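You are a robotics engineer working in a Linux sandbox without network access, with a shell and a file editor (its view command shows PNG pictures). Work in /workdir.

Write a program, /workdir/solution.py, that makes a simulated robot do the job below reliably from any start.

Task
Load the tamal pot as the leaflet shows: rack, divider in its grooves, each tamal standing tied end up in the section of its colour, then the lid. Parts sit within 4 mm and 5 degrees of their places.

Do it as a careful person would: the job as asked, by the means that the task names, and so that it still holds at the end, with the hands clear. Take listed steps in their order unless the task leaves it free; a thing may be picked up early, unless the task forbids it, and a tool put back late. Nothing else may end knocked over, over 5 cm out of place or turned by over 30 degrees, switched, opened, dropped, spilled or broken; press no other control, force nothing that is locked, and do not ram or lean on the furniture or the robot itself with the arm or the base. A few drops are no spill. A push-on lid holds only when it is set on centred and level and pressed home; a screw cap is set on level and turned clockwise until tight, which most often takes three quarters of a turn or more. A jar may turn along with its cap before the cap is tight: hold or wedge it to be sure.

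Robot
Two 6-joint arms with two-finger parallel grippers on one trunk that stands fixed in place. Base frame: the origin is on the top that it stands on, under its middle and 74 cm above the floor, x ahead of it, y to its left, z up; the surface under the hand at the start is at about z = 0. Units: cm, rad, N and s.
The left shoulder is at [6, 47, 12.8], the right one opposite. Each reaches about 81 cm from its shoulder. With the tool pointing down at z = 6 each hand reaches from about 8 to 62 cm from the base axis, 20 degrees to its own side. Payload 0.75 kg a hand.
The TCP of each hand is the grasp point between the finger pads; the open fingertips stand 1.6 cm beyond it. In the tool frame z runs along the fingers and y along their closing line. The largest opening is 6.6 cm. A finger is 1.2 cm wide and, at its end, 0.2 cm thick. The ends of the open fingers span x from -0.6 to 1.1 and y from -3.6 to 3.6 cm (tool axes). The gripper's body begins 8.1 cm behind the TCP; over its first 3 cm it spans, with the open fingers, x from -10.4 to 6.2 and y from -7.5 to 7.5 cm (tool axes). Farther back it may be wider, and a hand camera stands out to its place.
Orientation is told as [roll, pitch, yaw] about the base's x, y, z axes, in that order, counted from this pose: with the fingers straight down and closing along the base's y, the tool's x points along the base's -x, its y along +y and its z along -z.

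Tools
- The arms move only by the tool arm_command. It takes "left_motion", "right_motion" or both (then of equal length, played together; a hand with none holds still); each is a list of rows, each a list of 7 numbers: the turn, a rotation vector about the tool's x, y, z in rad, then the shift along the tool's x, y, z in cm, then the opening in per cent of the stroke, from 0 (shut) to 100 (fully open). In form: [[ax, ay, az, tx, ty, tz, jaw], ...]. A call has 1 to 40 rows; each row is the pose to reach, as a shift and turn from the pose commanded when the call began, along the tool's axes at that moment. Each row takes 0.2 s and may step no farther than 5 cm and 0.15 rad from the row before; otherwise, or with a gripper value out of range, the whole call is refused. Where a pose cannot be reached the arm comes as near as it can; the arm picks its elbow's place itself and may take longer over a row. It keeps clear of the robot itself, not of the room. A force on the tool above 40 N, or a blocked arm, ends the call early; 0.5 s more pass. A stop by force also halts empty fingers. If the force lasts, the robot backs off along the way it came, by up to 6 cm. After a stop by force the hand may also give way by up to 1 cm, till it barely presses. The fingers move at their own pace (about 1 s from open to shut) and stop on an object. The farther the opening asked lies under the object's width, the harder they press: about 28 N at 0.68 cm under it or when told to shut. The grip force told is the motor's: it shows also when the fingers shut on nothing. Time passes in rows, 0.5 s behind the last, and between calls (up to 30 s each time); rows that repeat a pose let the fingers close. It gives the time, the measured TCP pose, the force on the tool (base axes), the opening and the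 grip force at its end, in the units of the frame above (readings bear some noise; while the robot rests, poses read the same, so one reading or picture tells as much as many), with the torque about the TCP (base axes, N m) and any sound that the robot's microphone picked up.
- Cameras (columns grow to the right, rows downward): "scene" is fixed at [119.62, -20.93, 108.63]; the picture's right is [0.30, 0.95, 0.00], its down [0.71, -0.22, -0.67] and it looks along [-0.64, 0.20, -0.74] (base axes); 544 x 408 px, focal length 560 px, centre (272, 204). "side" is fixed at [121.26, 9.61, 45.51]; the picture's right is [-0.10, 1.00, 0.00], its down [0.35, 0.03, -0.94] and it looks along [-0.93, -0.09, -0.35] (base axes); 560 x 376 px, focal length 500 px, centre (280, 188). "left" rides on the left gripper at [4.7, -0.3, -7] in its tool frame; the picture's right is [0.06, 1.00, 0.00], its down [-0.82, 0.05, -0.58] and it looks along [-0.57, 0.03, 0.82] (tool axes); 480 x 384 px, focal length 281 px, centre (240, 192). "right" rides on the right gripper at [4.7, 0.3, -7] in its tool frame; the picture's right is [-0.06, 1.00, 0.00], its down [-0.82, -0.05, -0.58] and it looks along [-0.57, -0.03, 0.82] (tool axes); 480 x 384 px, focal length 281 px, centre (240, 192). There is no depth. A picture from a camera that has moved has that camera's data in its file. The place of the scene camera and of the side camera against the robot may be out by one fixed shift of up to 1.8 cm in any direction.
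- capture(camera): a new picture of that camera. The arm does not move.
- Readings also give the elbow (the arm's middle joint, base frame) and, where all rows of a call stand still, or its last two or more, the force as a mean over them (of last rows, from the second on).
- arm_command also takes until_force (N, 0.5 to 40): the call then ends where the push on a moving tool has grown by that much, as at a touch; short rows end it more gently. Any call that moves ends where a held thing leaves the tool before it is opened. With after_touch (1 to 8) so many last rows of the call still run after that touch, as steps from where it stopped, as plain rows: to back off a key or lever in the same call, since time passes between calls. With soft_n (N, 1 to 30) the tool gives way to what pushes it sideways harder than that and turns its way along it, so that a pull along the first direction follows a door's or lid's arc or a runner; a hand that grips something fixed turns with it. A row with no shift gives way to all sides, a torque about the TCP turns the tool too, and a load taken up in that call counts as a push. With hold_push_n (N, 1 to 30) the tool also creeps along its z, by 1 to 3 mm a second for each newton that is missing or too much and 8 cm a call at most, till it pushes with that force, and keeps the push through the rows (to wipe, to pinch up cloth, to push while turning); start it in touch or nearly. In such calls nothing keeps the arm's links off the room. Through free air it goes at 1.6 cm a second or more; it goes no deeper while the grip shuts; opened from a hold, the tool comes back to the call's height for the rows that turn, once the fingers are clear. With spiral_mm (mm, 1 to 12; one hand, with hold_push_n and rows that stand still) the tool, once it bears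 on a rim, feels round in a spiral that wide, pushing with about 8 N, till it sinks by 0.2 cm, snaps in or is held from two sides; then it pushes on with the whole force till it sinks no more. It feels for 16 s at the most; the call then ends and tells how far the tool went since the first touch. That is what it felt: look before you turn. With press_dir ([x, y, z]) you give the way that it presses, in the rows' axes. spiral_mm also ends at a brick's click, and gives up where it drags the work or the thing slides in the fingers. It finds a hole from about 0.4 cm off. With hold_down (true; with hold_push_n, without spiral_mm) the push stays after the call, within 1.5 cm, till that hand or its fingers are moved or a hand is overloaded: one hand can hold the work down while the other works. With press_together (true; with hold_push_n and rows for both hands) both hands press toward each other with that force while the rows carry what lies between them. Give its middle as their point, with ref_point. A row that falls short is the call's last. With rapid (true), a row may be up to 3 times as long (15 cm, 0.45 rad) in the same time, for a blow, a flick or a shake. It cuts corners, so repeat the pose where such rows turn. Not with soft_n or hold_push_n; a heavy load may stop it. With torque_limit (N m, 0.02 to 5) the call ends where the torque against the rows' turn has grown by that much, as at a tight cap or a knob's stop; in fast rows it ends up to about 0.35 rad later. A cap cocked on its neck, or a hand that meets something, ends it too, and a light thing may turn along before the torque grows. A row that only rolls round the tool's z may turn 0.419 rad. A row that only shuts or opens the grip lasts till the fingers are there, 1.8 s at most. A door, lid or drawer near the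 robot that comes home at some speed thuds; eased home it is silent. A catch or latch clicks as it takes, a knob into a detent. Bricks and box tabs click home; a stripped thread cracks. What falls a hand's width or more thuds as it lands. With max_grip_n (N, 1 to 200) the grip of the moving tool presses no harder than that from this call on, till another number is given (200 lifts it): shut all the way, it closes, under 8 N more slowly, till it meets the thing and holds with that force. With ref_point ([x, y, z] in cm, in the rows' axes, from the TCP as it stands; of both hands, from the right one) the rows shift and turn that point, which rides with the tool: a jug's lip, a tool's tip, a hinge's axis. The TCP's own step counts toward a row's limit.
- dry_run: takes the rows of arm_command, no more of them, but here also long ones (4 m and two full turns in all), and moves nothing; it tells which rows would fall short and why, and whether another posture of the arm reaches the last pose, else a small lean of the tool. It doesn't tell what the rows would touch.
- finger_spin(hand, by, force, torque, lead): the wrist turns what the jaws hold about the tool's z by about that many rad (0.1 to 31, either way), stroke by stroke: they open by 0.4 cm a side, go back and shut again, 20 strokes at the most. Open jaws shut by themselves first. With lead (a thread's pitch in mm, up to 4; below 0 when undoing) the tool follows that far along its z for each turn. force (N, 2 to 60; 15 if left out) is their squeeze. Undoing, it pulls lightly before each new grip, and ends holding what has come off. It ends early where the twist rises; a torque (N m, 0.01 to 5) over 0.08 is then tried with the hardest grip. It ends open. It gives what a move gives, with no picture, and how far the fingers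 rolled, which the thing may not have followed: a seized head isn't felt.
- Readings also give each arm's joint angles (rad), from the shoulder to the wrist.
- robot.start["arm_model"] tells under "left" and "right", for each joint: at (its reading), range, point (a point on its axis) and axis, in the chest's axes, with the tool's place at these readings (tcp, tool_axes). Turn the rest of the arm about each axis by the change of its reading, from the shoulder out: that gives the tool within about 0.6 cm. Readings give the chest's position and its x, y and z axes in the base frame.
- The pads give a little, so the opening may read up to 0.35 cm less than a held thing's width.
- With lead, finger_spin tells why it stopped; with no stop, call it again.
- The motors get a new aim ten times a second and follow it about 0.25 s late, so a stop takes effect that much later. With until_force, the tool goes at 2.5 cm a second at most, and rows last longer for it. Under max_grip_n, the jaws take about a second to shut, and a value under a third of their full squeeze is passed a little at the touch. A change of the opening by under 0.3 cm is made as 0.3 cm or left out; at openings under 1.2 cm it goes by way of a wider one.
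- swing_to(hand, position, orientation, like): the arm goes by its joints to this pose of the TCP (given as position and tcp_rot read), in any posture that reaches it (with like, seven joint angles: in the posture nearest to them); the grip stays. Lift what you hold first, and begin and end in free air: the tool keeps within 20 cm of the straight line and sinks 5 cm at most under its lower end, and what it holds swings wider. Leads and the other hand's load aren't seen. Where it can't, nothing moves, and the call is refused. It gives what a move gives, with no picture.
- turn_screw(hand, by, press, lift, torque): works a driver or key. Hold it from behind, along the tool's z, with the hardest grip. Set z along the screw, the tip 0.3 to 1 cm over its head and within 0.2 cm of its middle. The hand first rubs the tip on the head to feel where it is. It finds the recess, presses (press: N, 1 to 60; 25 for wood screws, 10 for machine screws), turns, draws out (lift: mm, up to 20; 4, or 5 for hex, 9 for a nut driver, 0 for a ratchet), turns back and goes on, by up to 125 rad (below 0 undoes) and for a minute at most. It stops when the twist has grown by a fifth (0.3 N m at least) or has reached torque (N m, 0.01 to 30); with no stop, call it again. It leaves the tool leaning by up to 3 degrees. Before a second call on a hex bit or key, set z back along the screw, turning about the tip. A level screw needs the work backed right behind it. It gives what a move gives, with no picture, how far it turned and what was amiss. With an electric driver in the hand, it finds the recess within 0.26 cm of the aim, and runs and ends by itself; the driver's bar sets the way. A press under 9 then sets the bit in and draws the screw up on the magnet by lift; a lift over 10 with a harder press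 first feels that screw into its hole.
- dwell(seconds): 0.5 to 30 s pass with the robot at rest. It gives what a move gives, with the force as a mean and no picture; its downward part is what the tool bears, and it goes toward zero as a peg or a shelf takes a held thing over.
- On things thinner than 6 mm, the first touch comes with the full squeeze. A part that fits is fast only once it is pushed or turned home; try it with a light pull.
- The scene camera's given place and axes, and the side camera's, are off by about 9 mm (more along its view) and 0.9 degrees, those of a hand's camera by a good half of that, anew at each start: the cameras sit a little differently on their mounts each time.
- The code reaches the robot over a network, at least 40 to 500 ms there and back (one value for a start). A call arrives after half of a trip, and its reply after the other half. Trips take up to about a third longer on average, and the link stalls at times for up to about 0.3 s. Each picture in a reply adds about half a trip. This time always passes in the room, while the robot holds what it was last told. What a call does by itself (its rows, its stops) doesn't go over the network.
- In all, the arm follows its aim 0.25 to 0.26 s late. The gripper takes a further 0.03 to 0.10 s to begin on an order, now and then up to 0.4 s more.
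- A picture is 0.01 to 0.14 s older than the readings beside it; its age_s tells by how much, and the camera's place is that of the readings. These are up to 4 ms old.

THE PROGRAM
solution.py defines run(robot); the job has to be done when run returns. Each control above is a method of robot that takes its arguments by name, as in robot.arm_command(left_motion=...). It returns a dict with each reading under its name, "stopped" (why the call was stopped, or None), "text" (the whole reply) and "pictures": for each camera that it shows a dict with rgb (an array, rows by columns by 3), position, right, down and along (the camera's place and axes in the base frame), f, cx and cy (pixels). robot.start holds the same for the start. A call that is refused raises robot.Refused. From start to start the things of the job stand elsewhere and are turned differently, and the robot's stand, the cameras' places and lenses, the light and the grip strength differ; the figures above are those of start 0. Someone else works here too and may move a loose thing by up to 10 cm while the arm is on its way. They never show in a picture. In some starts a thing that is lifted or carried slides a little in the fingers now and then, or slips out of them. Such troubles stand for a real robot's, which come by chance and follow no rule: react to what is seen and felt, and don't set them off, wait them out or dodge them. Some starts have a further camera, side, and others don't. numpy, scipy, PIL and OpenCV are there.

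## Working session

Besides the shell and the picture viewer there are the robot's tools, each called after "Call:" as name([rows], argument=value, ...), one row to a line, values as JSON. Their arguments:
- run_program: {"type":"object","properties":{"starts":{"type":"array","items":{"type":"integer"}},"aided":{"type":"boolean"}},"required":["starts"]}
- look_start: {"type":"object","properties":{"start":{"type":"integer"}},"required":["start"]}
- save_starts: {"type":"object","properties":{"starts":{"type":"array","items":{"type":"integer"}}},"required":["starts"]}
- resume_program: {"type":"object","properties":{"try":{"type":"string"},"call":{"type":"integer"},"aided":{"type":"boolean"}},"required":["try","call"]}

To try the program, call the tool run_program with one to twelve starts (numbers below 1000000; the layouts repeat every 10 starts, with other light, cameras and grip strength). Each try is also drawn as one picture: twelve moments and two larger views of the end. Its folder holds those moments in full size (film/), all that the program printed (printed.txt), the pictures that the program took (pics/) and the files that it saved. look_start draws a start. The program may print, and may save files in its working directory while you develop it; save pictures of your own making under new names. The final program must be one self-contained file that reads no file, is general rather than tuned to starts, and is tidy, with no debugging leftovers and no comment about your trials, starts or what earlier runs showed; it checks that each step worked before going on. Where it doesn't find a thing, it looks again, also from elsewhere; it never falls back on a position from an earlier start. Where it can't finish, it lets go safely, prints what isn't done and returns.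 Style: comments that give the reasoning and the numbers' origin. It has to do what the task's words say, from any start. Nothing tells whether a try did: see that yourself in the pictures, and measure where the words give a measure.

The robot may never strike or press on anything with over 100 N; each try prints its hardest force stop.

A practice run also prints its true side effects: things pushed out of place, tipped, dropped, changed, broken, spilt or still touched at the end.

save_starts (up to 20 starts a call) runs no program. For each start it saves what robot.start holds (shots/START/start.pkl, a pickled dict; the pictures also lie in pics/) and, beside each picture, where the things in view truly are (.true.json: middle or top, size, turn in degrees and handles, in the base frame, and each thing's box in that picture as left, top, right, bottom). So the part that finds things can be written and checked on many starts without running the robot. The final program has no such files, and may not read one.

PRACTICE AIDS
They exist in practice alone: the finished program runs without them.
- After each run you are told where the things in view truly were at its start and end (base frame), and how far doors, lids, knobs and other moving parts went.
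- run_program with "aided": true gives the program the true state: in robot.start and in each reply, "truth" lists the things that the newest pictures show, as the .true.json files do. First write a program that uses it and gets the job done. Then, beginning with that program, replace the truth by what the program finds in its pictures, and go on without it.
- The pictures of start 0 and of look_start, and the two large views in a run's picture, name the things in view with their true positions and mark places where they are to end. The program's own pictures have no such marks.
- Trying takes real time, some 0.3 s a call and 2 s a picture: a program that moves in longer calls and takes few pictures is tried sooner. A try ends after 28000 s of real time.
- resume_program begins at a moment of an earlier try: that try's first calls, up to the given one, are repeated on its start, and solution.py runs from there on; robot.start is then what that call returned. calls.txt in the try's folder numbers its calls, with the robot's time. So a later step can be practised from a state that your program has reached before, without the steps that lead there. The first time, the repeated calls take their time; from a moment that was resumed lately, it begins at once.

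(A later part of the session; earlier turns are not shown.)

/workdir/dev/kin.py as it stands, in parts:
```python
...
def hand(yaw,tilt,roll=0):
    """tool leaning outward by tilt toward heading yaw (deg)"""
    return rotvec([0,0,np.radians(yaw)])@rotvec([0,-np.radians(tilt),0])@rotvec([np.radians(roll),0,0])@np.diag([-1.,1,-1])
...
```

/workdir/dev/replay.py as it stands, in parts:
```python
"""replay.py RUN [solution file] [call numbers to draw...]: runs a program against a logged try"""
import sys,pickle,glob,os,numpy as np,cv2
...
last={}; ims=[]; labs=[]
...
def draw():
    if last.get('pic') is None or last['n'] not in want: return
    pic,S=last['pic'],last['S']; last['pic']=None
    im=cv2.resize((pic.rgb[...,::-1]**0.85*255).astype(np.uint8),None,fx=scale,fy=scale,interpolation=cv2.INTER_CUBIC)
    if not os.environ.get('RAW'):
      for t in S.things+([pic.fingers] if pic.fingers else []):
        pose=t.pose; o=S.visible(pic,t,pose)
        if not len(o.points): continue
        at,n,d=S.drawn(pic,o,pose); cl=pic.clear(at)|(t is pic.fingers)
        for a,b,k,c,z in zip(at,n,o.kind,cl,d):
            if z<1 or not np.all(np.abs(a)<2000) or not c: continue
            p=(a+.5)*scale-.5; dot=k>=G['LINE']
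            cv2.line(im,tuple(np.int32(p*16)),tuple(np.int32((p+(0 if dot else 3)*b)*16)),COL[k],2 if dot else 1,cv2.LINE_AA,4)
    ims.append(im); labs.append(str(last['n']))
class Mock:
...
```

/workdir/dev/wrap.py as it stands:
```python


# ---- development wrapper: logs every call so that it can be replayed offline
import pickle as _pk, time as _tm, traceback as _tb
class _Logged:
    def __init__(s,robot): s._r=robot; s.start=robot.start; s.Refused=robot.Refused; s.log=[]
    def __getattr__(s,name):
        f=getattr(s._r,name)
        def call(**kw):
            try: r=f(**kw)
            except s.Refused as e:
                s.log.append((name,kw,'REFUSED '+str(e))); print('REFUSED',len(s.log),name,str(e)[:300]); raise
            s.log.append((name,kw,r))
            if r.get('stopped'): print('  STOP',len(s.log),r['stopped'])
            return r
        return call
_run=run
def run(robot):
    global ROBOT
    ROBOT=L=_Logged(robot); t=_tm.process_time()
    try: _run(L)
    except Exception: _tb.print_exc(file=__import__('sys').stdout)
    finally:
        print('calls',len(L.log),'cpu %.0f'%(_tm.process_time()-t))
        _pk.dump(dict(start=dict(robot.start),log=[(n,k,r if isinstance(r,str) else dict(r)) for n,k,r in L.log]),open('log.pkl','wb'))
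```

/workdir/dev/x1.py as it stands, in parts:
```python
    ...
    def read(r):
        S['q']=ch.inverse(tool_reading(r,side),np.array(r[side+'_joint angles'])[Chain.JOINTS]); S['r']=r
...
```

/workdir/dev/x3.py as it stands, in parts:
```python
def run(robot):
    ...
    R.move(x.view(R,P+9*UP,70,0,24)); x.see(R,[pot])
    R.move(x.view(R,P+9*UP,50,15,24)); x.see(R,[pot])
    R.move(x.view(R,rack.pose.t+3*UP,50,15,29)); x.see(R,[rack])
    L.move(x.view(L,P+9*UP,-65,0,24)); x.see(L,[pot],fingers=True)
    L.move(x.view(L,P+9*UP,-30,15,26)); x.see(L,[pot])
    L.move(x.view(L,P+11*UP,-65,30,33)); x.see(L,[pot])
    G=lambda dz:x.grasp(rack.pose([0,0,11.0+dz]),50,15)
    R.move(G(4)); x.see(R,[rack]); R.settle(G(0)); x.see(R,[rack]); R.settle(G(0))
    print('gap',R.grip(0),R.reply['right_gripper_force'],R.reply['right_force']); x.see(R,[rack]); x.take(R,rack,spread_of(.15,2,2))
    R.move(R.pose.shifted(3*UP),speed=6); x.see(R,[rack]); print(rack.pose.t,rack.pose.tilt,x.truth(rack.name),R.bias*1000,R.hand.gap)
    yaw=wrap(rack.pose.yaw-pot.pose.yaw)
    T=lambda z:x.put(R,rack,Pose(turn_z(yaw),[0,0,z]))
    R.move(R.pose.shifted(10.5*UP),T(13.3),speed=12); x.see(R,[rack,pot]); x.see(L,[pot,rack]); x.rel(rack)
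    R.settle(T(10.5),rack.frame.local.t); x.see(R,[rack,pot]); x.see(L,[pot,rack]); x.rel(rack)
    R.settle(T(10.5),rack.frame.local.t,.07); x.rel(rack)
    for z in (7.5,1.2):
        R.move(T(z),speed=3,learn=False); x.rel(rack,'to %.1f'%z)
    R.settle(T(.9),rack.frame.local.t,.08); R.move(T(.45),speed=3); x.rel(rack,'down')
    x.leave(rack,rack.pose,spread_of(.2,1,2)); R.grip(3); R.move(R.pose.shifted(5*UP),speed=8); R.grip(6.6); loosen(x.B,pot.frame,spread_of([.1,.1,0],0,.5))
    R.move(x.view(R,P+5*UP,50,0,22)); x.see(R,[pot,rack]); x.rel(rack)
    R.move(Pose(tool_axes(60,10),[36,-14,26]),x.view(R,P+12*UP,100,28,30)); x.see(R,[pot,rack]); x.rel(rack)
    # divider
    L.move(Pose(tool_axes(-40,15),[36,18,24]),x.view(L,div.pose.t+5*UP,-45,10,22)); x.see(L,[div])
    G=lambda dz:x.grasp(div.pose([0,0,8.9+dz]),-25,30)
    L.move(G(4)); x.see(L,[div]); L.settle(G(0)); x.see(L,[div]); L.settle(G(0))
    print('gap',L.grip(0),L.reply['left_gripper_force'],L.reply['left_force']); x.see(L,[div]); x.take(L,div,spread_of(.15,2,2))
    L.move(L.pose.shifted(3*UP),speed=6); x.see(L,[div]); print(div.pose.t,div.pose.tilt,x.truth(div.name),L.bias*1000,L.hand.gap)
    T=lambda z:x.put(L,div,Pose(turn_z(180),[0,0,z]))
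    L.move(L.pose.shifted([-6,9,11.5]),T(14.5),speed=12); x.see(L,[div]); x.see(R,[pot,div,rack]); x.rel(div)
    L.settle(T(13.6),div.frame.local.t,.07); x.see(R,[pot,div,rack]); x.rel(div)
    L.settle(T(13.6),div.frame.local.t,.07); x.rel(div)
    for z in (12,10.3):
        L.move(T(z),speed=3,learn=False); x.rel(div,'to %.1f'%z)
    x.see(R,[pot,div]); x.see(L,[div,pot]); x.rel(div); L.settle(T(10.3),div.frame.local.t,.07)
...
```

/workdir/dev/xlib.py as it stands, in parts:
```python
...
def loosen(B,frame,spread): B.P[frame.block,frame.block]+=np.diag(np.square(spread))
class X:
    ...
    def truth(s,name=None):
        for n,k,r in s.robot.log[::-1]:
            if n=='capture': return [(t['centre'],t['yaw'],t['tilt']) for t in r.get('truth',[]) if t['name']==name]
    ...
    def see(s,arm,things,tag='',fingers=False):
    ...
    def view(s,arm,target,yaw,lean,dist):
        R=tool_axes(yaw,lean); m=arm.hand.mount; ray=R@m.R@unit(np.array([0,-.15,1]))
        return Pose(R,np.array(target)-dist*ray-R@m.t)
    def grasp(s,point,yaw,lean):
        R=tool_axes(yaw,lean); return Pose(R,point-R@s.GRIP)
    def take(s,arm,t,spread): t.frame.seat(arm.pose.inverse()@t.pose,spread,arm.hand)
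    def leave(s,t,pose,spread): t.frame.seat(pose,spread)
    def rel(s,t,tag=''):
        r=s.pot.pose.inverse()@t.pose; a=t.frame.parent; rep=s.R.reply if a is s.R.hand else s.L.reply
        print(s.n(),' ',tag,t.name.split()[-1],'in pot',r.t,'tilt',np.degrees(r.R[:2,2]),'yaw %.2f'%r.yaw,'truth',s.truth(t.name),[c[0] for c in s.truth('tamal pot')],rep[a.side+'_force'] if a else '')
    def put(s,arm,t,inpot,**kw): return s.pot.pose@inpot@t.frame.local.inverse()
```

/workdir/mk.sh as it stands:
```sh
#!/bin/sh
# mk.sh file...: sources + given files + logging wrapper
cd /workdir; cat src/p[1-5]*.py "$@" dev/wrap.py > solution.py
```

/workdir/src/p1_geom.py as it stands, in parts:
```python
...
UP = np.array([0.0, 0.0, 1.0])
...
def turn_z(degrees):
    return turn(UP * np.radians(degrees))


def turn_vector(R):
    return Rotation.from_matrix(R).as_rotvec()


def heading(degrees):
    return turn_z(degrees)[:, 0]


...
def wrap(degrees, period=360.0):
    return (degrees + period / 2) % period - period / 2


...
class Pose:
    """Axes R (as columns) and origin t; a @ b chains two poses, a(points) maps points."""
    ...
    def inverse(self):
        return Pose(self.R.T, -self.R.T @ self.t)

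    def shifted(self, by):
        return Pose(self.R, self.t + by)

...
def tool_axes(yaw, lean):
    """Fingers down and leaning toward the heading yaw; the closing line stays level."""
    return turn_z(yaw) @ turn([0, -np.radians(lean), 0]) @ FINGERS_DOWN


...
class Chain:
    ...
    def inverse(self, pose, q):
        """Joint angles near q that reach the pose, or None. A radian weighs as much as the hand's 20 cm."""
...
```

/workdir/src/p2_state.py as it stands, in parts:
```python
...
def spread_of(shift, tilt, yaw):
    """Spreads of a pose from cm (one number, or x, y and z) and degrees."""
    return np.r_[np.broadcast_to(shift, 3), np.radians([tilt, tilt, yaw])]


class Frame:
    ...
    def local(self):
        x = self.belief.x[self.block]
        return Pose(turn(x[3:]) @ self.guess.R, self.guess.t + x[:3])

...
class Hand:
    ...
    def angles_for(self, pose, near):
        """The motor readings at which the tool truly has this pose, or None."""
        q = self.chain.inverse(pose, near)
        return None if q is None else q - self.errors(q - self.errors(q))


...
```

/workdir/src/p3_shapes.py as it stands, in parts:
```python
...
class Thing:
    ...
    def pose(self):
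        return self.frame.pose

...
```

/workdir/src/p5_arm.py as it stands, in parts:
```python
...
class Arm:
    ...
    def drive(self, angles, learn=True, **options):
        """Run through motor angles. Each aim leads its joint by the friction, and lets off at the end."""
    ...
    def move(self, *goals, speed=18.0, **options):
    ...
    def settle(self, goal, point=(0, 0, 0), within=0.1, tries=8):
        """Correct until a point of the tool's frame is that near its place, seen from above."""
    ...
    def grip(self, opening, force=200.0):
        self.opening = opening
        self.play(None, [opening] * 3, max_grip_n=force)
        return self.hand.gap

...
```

View /workdir/tmp/m.png

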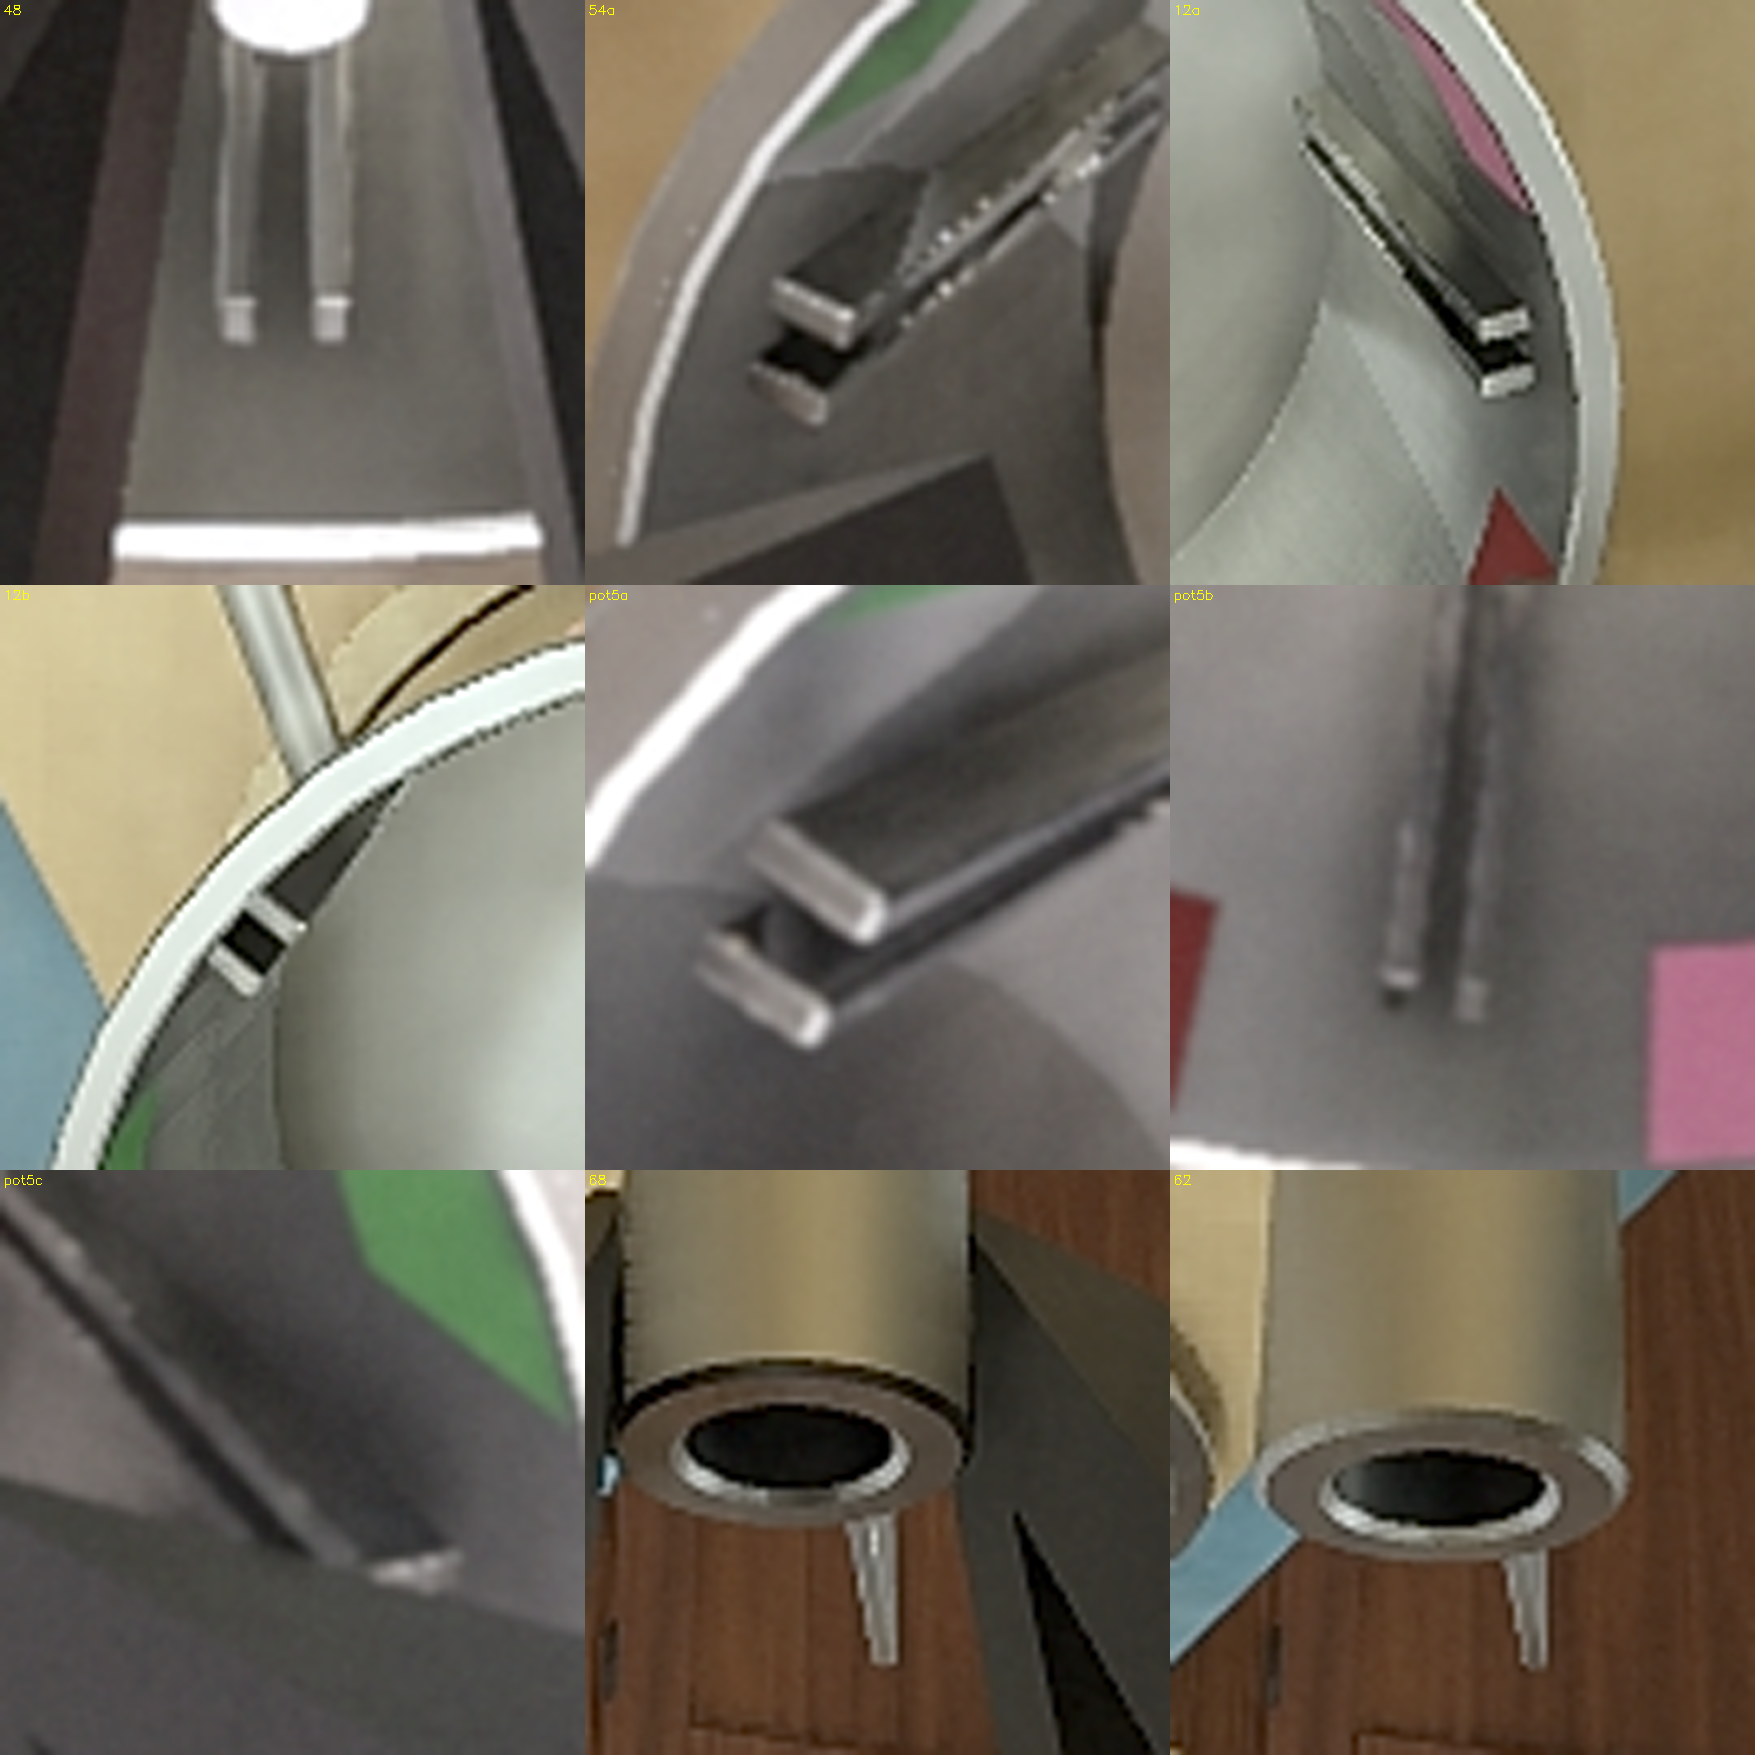

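```bash
cd /workdir/dev && cat > v7.py <<'E'
import sys; sys.argv=['x','009','12','54']
src=open('replay.py').read().replace("    ims.append(im);","    KEEP[last['n']]=(pic.camera.pose,S.things[0].pose,pic.f,pic.centre); ims.append(im);")
KEEP={}; exec(src)
def back(n,pts):
    cam,pot,f,c=KEEP[n]; T=pot.inverse()@cam
    for lab,(u,v) in pts.items():
        d=T.R@np.r_[(np.array([u,v])-c)/f,1]; o=T.t
        a=d[:2]@d[:2]; b=o[:2]@d[:2]; s=(-b+np.sqrt(b*b-a*(o[:2]@o[:2]-8.5**2)))/a; p=o+s*d
        q=o+(9.55-o[2])/d[2]*d
        print(n,lab,'wall z %.2f ang %.2f'%(p[2],np.degrees(np.arctan2(p[1],p[0]))),'| at z: r %.2f ang %.2f'%(np.hypot(*q[:2]),np.degrees(np.arctan2(q[1],q[0]))))
z=lambda x0,y0,X,Y:(x0-45+X/6.5-.5,y0-45+Y/6.5-.5)
back(12,{'a1':z(335,110,1528-1170,318),'a2':z(335,110,1534-1170,374),'a1in':z(335,110,1479-1170,330),'a2in':z(335,110,1482-1170,388)})
back(54,{'a1':z(100,105,777-585,290),'a2':z(100,105,755-585,375),'a1in':z(100,105,853-585,330),'a2in':z(100,105,826-585,414)})
E
python3 v7.py | tail -8
cd ..; cat > dev/x4.py <<'E'

def do_rack(x):
    R,L,pot,rack,div,lid=x.R,x.L,x.pot,x.rack,x.div,x.lid
    P=pot.pose.t
    R.move(Pose(tool_axes(30,10),[36,-18,27]),x.view(R,rack.pose.t+3*UP,40,0,27)); x.see(R,[rack],fingers=True)
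    R.move(x.view(R,P+9*UP,70,0,24)); x.see(R,[pot])
    R.move(x.view(R,rack.pose.t+3*UP,50,15,29)); x.see(R,[rack])
    L.move(x.view(L,P+9*UP,-65,0,24)); x.see(L,[pot],fingers=True)
    L.move(x.view(L,P+11*UP,-65,30,33)); x.see(L,[pot])
    G=lambda dz:x.grasp(rack.pose([0,0,11.0+dz]),50,15)
    R.move(G(4)); x.see(R,[rack]); R.settle(G(0),within=.15)
    print('gap',R.grip(0),R.reply['right_gripper_force'],R.reply['right_force']); x.take(R,rack,spread_of(.15,2,2))
    R.move(R.pose.shifted(3*UP),speed=6); x.see(R,[rack])
    yaw=wrap(rack.pose.yaw-pot.pose.yaw)
    T=lambda z:x.put(R,rack,Pose(turn_z(yaw),[0,0,z]))
    R.move(R.pose.shifted(10.5*UP),T(12.5),speed=12); x.see(R,[rack]); x.see(L,[pot,rack]); x.rel(rack)
    R.settle(T(10.5),rack.frame.local.t)
    R.move(T(1.2),speed=4)
    R.settle(T(.5),rack.frame.local.t,.06); x.rel(rack,'down')
    x.leave(rack,rack.pose,spread_of(.2,1,2)); R.grip(3); R.move(R.pose.shifted(5*UP),speed=8); R.grip(6.6); loosen(x.B,pot.frame,spread_of([.05,.05,0],0,.3))
    R.move(Pose(tool_axes(60,10),[32,-10,24]),x.view(R,P+12*UP,100,28,30)); x.see(R,[pot,rack]); x.rel(rack)

def wiggle(arm,T,z0,z1,r,yaw,n,off=(0,0)):
    q=arm.hand.q; qs=[]
    for k in range(1,n+1):
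        u=min(1,k/3,(n-k)/3); p=np.r_[np.array(off)+u*r*heading(k*55)[:2],z0+(z1-z0)*k/n]
        q=arm.hand.angles_for(T(p,u*yaw*np.sin(k*0.6)),q); qs.append(q)
    arm.drive(qs,learn=False)

def run(robot):
    x=X(robot); R,L,pot,rack,div,lid=x.R,x.L,x.pot,x.rack,x.div,x.lid; rng=np.random.default_rng(1)
    do_rack(x)
    L.move(Pose(tool_axes(-40,15),[36,18,24]),x.view(L,div.pose.t+5*UP,-45,10,22)); x.see(L,[div])
    G=lambda dz:x.grasp(div.pose([2.3,0,6.7+dz]),div.pose.yaw-180,25)
    L.move(G(5)); x.see(L,[div]); L.settle(G(0)); x.see(L,[div]); L.settle(G(0))
    print('gap',L.grip(0),L.reply['left_gripper_force'],L.reply['left_force']); x.take(L,div,spread_of(.15,2,2))
    L.move(L.pose.shifted(3*UP),speed=6); x.see(L,[div]); print(div.pose.t,div.pose.tilt,x.truth(div.name),L.bias*1000,L.hand.gap)
    T=lambda p,a=0:x.put(L,div,Pose(turn_z(180+a),p)); foot=lambda:div.frame.local.t
    L.move(L.pose.shifted([-6,9,11.5]),T([0,0,14.5]),speed=12); x.see(L,[div]); x.see(R,[pot,div,rack]); x.rel(div)
    def look(tag):
        loosen(x.B,div.frame,spread_of(.05,1,.3)); loosen(x.B,pot.frame,spread_of([.03,.03,0],0,.2)); x.see(R,[pot,div]); x.see(L,[div]); x.rel(div,tag); print('     grip',div.frame.local.t,np.degrees(turn_vector(div.frame.local.R@g0.R.T)))
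    g0=div.frame.local
    for i,off in enumerate([(0,0),(.1,0),(0,.1),(-.15,0),(0,-.2)]):
        L.settle(T([*off,13.4]),foot(),.1)
        wiggle(L,T,13.3,12.4,.1,0,14,off); x.rel(div,'post')
        L.settle(T([*off,11.9]),foot(),.1)
        wiggle(L,T,11.8,11.1,.1,0,20,off); look('rim')
        L.settle(T([*off,10]),foot(),.1)
        wiggle(L,T,9.9,9.15,.1,.4,24,off); look('ribs')
        if i<4: L.move(T([0,0,13.5]),speed=4)
    if (pot.pose.inverse()@div.pose).t[2]<9.35:
        L.move(T([0,0,3.1]),speed=3); look('down')
        x.leave(div,div.pose,spread_of(.2,1,2)); L.grip(1.6); L.move(L.pose.shifted(7*UP),speed=8); x.see(R,[pot,div]); x.rel(div)
E
./mk.sh dev/xlib.py dev/x4.py
```

```text
12 a1 wall z 9.89 ang -177.04 | at z: r 8.60 ang -178.22
12 a2 wall z 9.96 ang 178.24 | at z: r 8.63 ang 176.79
12 a1in wall z 7.83 ang 176.13 | at z: r 8.02 ang -177.94
12 a2in wall z 8.04 ang 171.26 | at z: r 8.01 ang 176.57
54 a1 wall z 11.19 ang 50.39 | at z: r 8.89 ang 56.88
54 a2 wall z 10.78 ang 56.87 | at z: r 8.86 ang 61.99
54 a1in wall z 8.72 ang 60.04 | at z: r 8.30 ang 56.75
54 a2in wall z 8.86 ang 65.24 | at z: r 8.29 ang 62.38
```

```bash
cd /workdir && ls -la . src dev runs && cat mk.sh && wc -l src/* dev/*.py
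```

```text
.:
total 96
drwxr-xr-x  9 agent agent  4096 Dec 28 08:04 .
drwxr-xr-x 22 root  root   4096 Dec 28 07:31 ..
drwxr-xr-x  2 agent agent  4096 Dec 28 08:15 dev
-rwxr-xr-x  1 agent agent   130 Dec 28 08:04 mk.sh
-rw-r--r--  1 agent agent   829 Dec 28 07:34 mont.py
drwxr-xr-x  2 agent agent  4096 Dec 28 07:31 pics
drwxr-xr-x 12 agent agent  4096 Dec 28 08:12 runs
drwxr-xr-x 19 agent agent  4096 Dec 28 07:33 shots
-rw-r--r--  1 agent agent 45967 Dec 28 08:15 solution.py
drwxr-xr-x  2 agent agent  4096 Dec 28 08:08 src
drwxr-xr-x  3 agent agent  4096 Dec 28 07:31 start0
-rw-r--r--  1 agent agent   820 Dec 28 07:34 summ.py
drwxr-xr-x  2 agent agent  4096 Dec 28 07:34 tmp

dev:
total 140
drwxr-xr-x 2 agent agent 4096 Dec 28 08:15 .
drwxr-xr-x 9 agent agent 4096 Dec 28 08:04 ..
-rw-r--r-- 1 agent agent 1882 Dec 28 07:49 dims.py
-rw-r--r-- 1 agent agent 1694 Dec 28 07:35 e1.py
-rw-r--r-- 1 agent agent 2712 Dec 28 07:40 e2.py
-rw-r--r-- 1 agent agent 1776 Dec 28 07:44 edg.py
-rw-r--r-- 1 agent agent 2439 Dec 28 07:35 explib.py
-rw-r--r-- 1 agent agent 1671 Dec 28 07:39 kin.py
-rw-r--r-- 1 agent agent 1264 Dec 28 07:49 lib.py
-rw-r--r-- 1 agent agent  457 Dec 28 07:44 mount.pkl
-rw-r--r-- 1 agent agent 2702 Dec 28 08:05 replay.py
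-rw-r--r-- 1 agent agent 1228 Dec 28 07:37 t1.py
-rw-r--r-- 1 agent agent 1142 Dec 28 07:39 t2.py
-rw-r--r-- 1 agent agent 1159 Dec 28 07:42 t3.py
-rw-r--r-- 1 agent agent 2978 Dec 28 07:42 t4.py
-rw-r--r-- 1 agent agent 1185 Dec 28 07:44 t5.py
-rw-r--r-- 1 agent agent 4149 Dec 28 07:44 t6.py
-rw-r--r-- 1 agent agent 1115 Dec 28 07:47 t7.py
-rw-r--r-- 1 agent agent 1352 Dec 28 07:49 t8.py
-rw-r--r-- 1 agent agent 2870 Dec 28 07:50 t9.py
-rw-r--r-- 1 agent agent  930 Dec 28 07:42 util.py
-rw-r--r-- 1 agent agent  677 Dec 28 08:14 v1.py
-rw-r--r-- 1 agent agent  730 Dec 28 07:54 v2.py
-rw-r--r-- 1 agent agent  786 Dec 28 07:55 v3.py
-rw-r--r-- 1 agent agent  679 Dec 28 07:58 v4.py
-rw-r--r-- 1 agent agent  513 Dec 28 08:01 v5.py
-rw-r--r-- 1 agent agent  267 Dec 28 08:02 v6.py
-rw-r--r-- 1 agent agent  961 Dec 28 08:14 v7.py
-rw-r--r-- 1 agent agent 1042 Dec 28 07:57 wrap.py
-rw-r--r-- 1 agent agent 1605 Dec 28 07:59 x1.py
-rw-r--r-- 1 agent agent 1014 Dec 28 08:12 x2.py
-rw-r--r-- 1 agent agent 3046 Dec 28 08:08 x3.py
-rw-r--r-- 1 agent agent 3375 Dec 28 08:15 x4.py
-rw-r--r-- 1 agent agent 2930 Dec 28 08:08 xlib.py

runs:
total 48
drwxr-xr-x 12 agent agent 4096 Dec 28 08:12 .
drwxr-xr-x  9 agent agent 4096 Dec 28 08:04 ..
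drwxr-xr-x  3 agent agent 4096 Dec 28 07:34 002_start9
drwxr-xr-x  4 agent agent 4096 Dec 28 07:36 003_start9
drwxr-xr-x  4 agent agent 4096 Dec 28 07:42 004_start4
drwxr-xr-x  4 agent agent 4096 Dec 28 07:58 005_start4
drwxr-xr-x  4 agent agent 4096 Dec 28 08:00 006_start5
drwxr-xr-x  4 agent agent 4096 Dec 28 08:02 007_start5
drwxr-xr-x  4 agent agent 4096 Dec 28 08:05 008_start5
drwxr-xr-x  4 agent agent 4096 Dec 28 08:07 009_start5
drwxr-xr-x  4 agent agent 4096 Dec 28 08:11 010_start5
drwxr-xr-x  4 agent agent 4096 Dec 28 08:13 011_start5

src:
total 60
drwxr-xr-x 2 agent agent  4096 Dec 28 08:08 .
drwxr-xr-x 9 agent agent  4096 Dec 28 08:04 ..
-rw-r--r-- 1 agent agent  4122 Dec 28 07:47 p1_geom.py
-rw-r--r-- 1 agent agent  5109 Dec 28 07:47 p2_state.py
-rw-r--r-- 1 agent agent  9192 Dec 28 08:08 p3_shapes.py
-rw-r--r-- 1 agent agent 14661 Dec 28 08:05 p4_sight.py
-rw-r--r-- 1 agent agent  5536 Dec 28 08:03 p5_arm.py
#!/bin/sh
# mk.sh file...: sources + given files + logging wrapper
cd /workdir; cat src/p[1-5]*.py "$@" dev/wrap.py > solution.py
  130 src/p1_geom.py
  124 src/p2_state.py
  197 src/p3_shapes.py
  259 src/p4_sight.py
  108 src/p5_arm.py
   34 dev/dims.py
   25 dev/e1.py
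   34 dev/e2.py
   27 dev/edg.py
   41 dev/explib.py
   33 dev/kin.py
   22 dev/lib.py
   55 dev/replay.py
   24 dev/t1.py
   17 dev/t2.py
   21 dev/t3.py
   56 dev/t4.py
   22 dev/t5.py
   73 dev/t6.py
   17 dev/t7.py
   19 dev/t8.py
   37 dev/t9.py
   18 dev/util.py
   12 dev/v1.py
   14 dev/v2.py
   16 dev/v3.py
   11 dev/v4.py
    8 dev/v5.py
    4 dev/v6.py
   13 dev/v7.py
   25 dev/wrap.py
   29 dev/x1.py
   19 dev/x2.py
   43 dev/x3.py
   53 dev/x4.py
   44 dev/xlib.py
 1684 total
```

```bash
cd /workdir && cat src/p1_geom.py src/p2_state.py
```

```text
import itertools

import cv2
import numpy as np
from scipy.spatial.transform import Rotation

UP = np.array([0.0, 0.0, 1.0])
FINGERS_DOWN = np.diag([-1.0, 1.0, -1.0])   # the tool's axes at roll, pitch and yaw 0
BOARD = 1.2                                 # height of the work board's top


class Failed(Exception):
    """A step did not work, and trying again would not help."""


# ---------------------------------------------------------------- geometry

def turn(v):
    """Rotation matrix of a rotation vector."""
    return cv2.Rodrigues(np.asarray(v, float))[0]


def turn_z(degrees):
    return turn(UP * np.radians(degrees))


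def turn_vector(R):
    return Rotation.from_matrix(R).as_rotvec()


def heading(degrees):
    return turn_z(degrees)[:, 0]


def bearing(v):
    return np.degrees(np.arctan2(v[1], v[0]))


def wrap(degrees, period=360.0):
    return (degrees + period / 2) % period - period / 2


def norm(v):
    return np.linalg.norm(v, axis=-1)


def unit(v):
    return v / np.maximum(norm(v), 1e-9)[..., None]


class Pose:
    """Axes R (as columns) and origin t; a @ b chains two poses, a(points) maps points."""

    def __init__(self, R=np.eye(3), t=(0, 0, 0)):
        self.R, self.t = np.array(R, float), np.array(t, float)

    def __matmul__(self, other):
        return Pose(self.R @ other.R, self(other.t))

    def __call__(self, points):
        return np.asarray(points, float) @ self.R.T + self.t

    def inverse(self):
        return Pose(self.R.T, -self.R.T @ self.t)

    def shifted(self, by):
        return Pose(self.R, self.t + by)

    def toward(self, other, part):
        """The pose that part of the way to another."""
        return Pose(self.R @ turn(turn_vector(self.R.T @ other.R) * part), self.t + (other.t - self.t) * part)

    @property
    def yaw(self):
        return bearing(self.R[:, 0])

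    @property
    def tilt(self):
        return np.degrees(np.arccos(np.clip(self.R[2, 2], -1, 1)))


def nearest_rotation(M):
    u, _, vt = np.linalg.svd(M)
    return u @ vt


def tool_axes(yaw, lean):
    """Fingers down and leaning toward the heading yaw; the closing line stays level."""
    return turn_z(yaw) @ turn([0, -np.radians(lean), 0]) @ FINGERS_DOWN


def tool_reading(reply, side):
    R = Rotation.from_euler("xyz", reply[side + "_tcp_rot"]).as_matrix()
    return Pose(R @ FINGERS_DOWN, reply[side + "_position"])


class Chain:
    """An arm's six joints (the robot lists a seventh that never turns), from its own model."""
    JOINTS = [0, 1, 3, 4, 5, 6]

    def __init__(self, start, side):
        model = start["arm_model"][side]
        chest = Pose(np.array(start["chest axes"]).T, start["chest position"])
        self.at = np.array(model["at"])[self.JOINTS]
        self.low, self.high = np.array(model["range"])[self.JOINTS].T
        self.points = chest(np.array(model["point"])[self.JOINTS])
        self.axes = unit(np.array(model["axis"])[self.JOINTS] @ chest.R.T)
        self.tool = chest @ Pose(nearest_rotation(np.array(model["tool_axes"]).T), model["tcp"])

    def forward(self, q):
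        """The tool's pose, and each joint's place and axis."""
        R, t = np.eye(3), np.zeros(3)
        points, axes = np.empty((6, 3)), np.empty((6, 3))
        for j in range(6):
            points[j], axes[j] = R @ self.points[j] + t, R @ self.axes[j]
            R = R @ turn(self.axes[j] * (q[j] - self.at[j]))
            t = points[j] - R @ self.points[j]
        return Pose(R, t) @ self.tool, points, axes

    def inverse(self, pose, q):
        """Joint angles near q that reach the pose, or None. A radian weighs as much as the hand's 20 cm."""
        for _ in range(30):
            now, points, axes = self.forward(q)
            miss = np.r_[pose.t - now.t, 20 * turn_vector(pose.R @ now.R.T)]
            if np.abs(miss).max() < 0.005:
                return q
            J = np.vstack([np.cross(axes, now.t - points).T, 20 * axes.T])
            step = np.linalg.solve(J.T @ J + 0.2 * np.eye(6), J.T @ miss)
            q = np.clip(q + step * min(1, 0.5 / np.abs(step).max()), self.low, self.high)
        return None


# ---------------------------------------------------------------- what is known, and how well

class Belief:
    """One Gaussian over all unknowns: the joints' errors, the cameras' seats and the things' poses.

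    Every picture refines it (an iterated Kalman filter), so looking at a thing of known shape
    both finds that thing and calibrates the arm that carries the camera.
    """

    def __init__(self):
        self.x, self.P = np.zeros(0), np.zeros((0, 0))

    def add(self, spread):
        block = slice(len(self.x), len(self.x) + len(spread))
        self.x, self.P = np.pad(self.x, (0, len(spread))), np.pad(self.P, (0, len(spread)))
        self.forget(block, spread)
        return block

    def forget(self, block, spread):
        self.x[block], self.P[block], self.P[:, block] = 0, 0, 0
        self.P[block, block] = np.diag(np.square(spread))

    def fade(self, block, keep, spread):
        """Let a block drift: it keeps that share of its value and tends toward the given spread."""
        self.x[block] *= keep
        self.P[block] *= keep
        self.P[:, block] *= keep
        self.P[block, block] += np.diag(np.square(spread)) * (1 - keep ** 2)


def spread_of(shift, tilt, yaw):
    """Spreads of a pose from cm (one number, or x, y and z) and degrees."""
    return np.r_[np.broadcast_to(shift, 3), np.radians([tilt, tilt, yaw])]


class Frame:
    """An uncertain pose in the room, or on a hand when that is its parent."""

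    def __init__(self, belief, pose, spread, parent=None):
        self.belief, self.block = belief, belief.add(spread)
        self.seat(pose, spread, parent)

    def seat(self, pose, spread, parent=None):
        self.guess, self.parent = pose, parent
        self.belief.forget(self.block, spread)

    @property
    def local(self):
        x = self.belief.x[self.block]
        return Pose(turn(x[3:]) @ self.guess.R, self.guess.t + x[:3])

    @property
    def pose(self):
        return self.locate()[0]

    def locate(self):
        """The pose in the room, and the twist (turn, shift at the origin) that each unknown gives it."""
        above, twists = self.parent.locate() if self.parent else (Pose(), np.zeros((6, len(self.belief.x))))
        pose = above @ self.local
        twists[:, self.block] = np.block([[np.zeros((3, 3)), above.R], [above.R, np.cross(pose.t, above.R.T).T]])
        return pose, twists


class Hand:
    """Where a hand truly is, given its motors' readings q.

    The tool lies up to 6 degrees from where it is read. That is modelled per joint as a fixed
    offset, a sag that grows with the weight's lever, and a rest that holds only near one posture.
    """
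    OFFSET = np.radians([1.0, 1.5, 1.5, 2.0, 2.0, 2.0])
    SAG = np.radians([0.01, 0.02, 0.03, 0.08, 0.08, 0.01])      # per cm of lever
    REST = np.radians([0.12, 0.15, 0.2, 0.4, 0.4, 0.3])

    def __init__(self, belief, start, side):
        self.belief, self.side, self.chain = belief, side, Chain(start, side)
        self.offset, self.sag, self.rest = (belief.add(s) for s in (self.OFFSET, self.SAG, self.REST))
        self.q = self.chain.at
        self.read(start)
        self.mount = tool_reading(start, side).inverse() @ camera_reading(start["pictures"][side])
        # The camera sits about 3.3 mm and a third of a degree off its given place, in each axis.
        self.camera = Frame(belief, self.mount, spread_of(0.35, 0.35, 0.35), self)

    def read(self, reply):
        self.gap = reply[self.side + "_finger_gap"]
        self.follow(tool_reading(reply, self.side), np.array(reply[self.side + "_joint angles"])[Chain.JOINTS])

    def follow(self, tool, q):
        """Take the angles from the tool's reading, which has more digits than theirs."""
        exact = self.chain.inverse(tool, q)
        q = q if exact is None else exact
        self.belief.fade(self.rest, np.exp(-norm(q - self.q) / 2.0), self.REST)
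        self.q = q

    def levers(self, q):
        """Gravity's lever about each joint; the weight is taken to lie at the last joint."""
        _, points, axes = self.chain.forward(q)
        return np.sum(np.cross(points[5] - points, -UP) * axes, axis=1)

    def errors(self, q):
        x = self.belief.x
        return x[self.offset] + x[self.sag] * self.levers(q) + x[self.rest]

    def locate(self):
        pose, points, axes = self.chain.forward(self.q + self.errors(self.q))
        per_joint = np.vstack([axes.T, np.cross(points, axes).T])
        twists = np.zeros((6, len(self.belief.x)))
        twists[:, self.offset] = twists[:, self.rest] = per_joint
        twists[:, self.sag] = per_joint * self.levers(self.q)
        return pose, twists

    @property
    def pose(self):
        return self.locate()[0]

    def angles_for(self, pose, near):
        """The motor readings at which the tool truly has this pose, or None."""
        q = self.chain.inverse(pose, near)
        return None if q is None else q - self.errors(q - self.errors(q))


def camera_reading(data):
    return Pose(nearest_rotation(np.array([data["right"], data["down"], data["along"]]).T), data["position"])
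```

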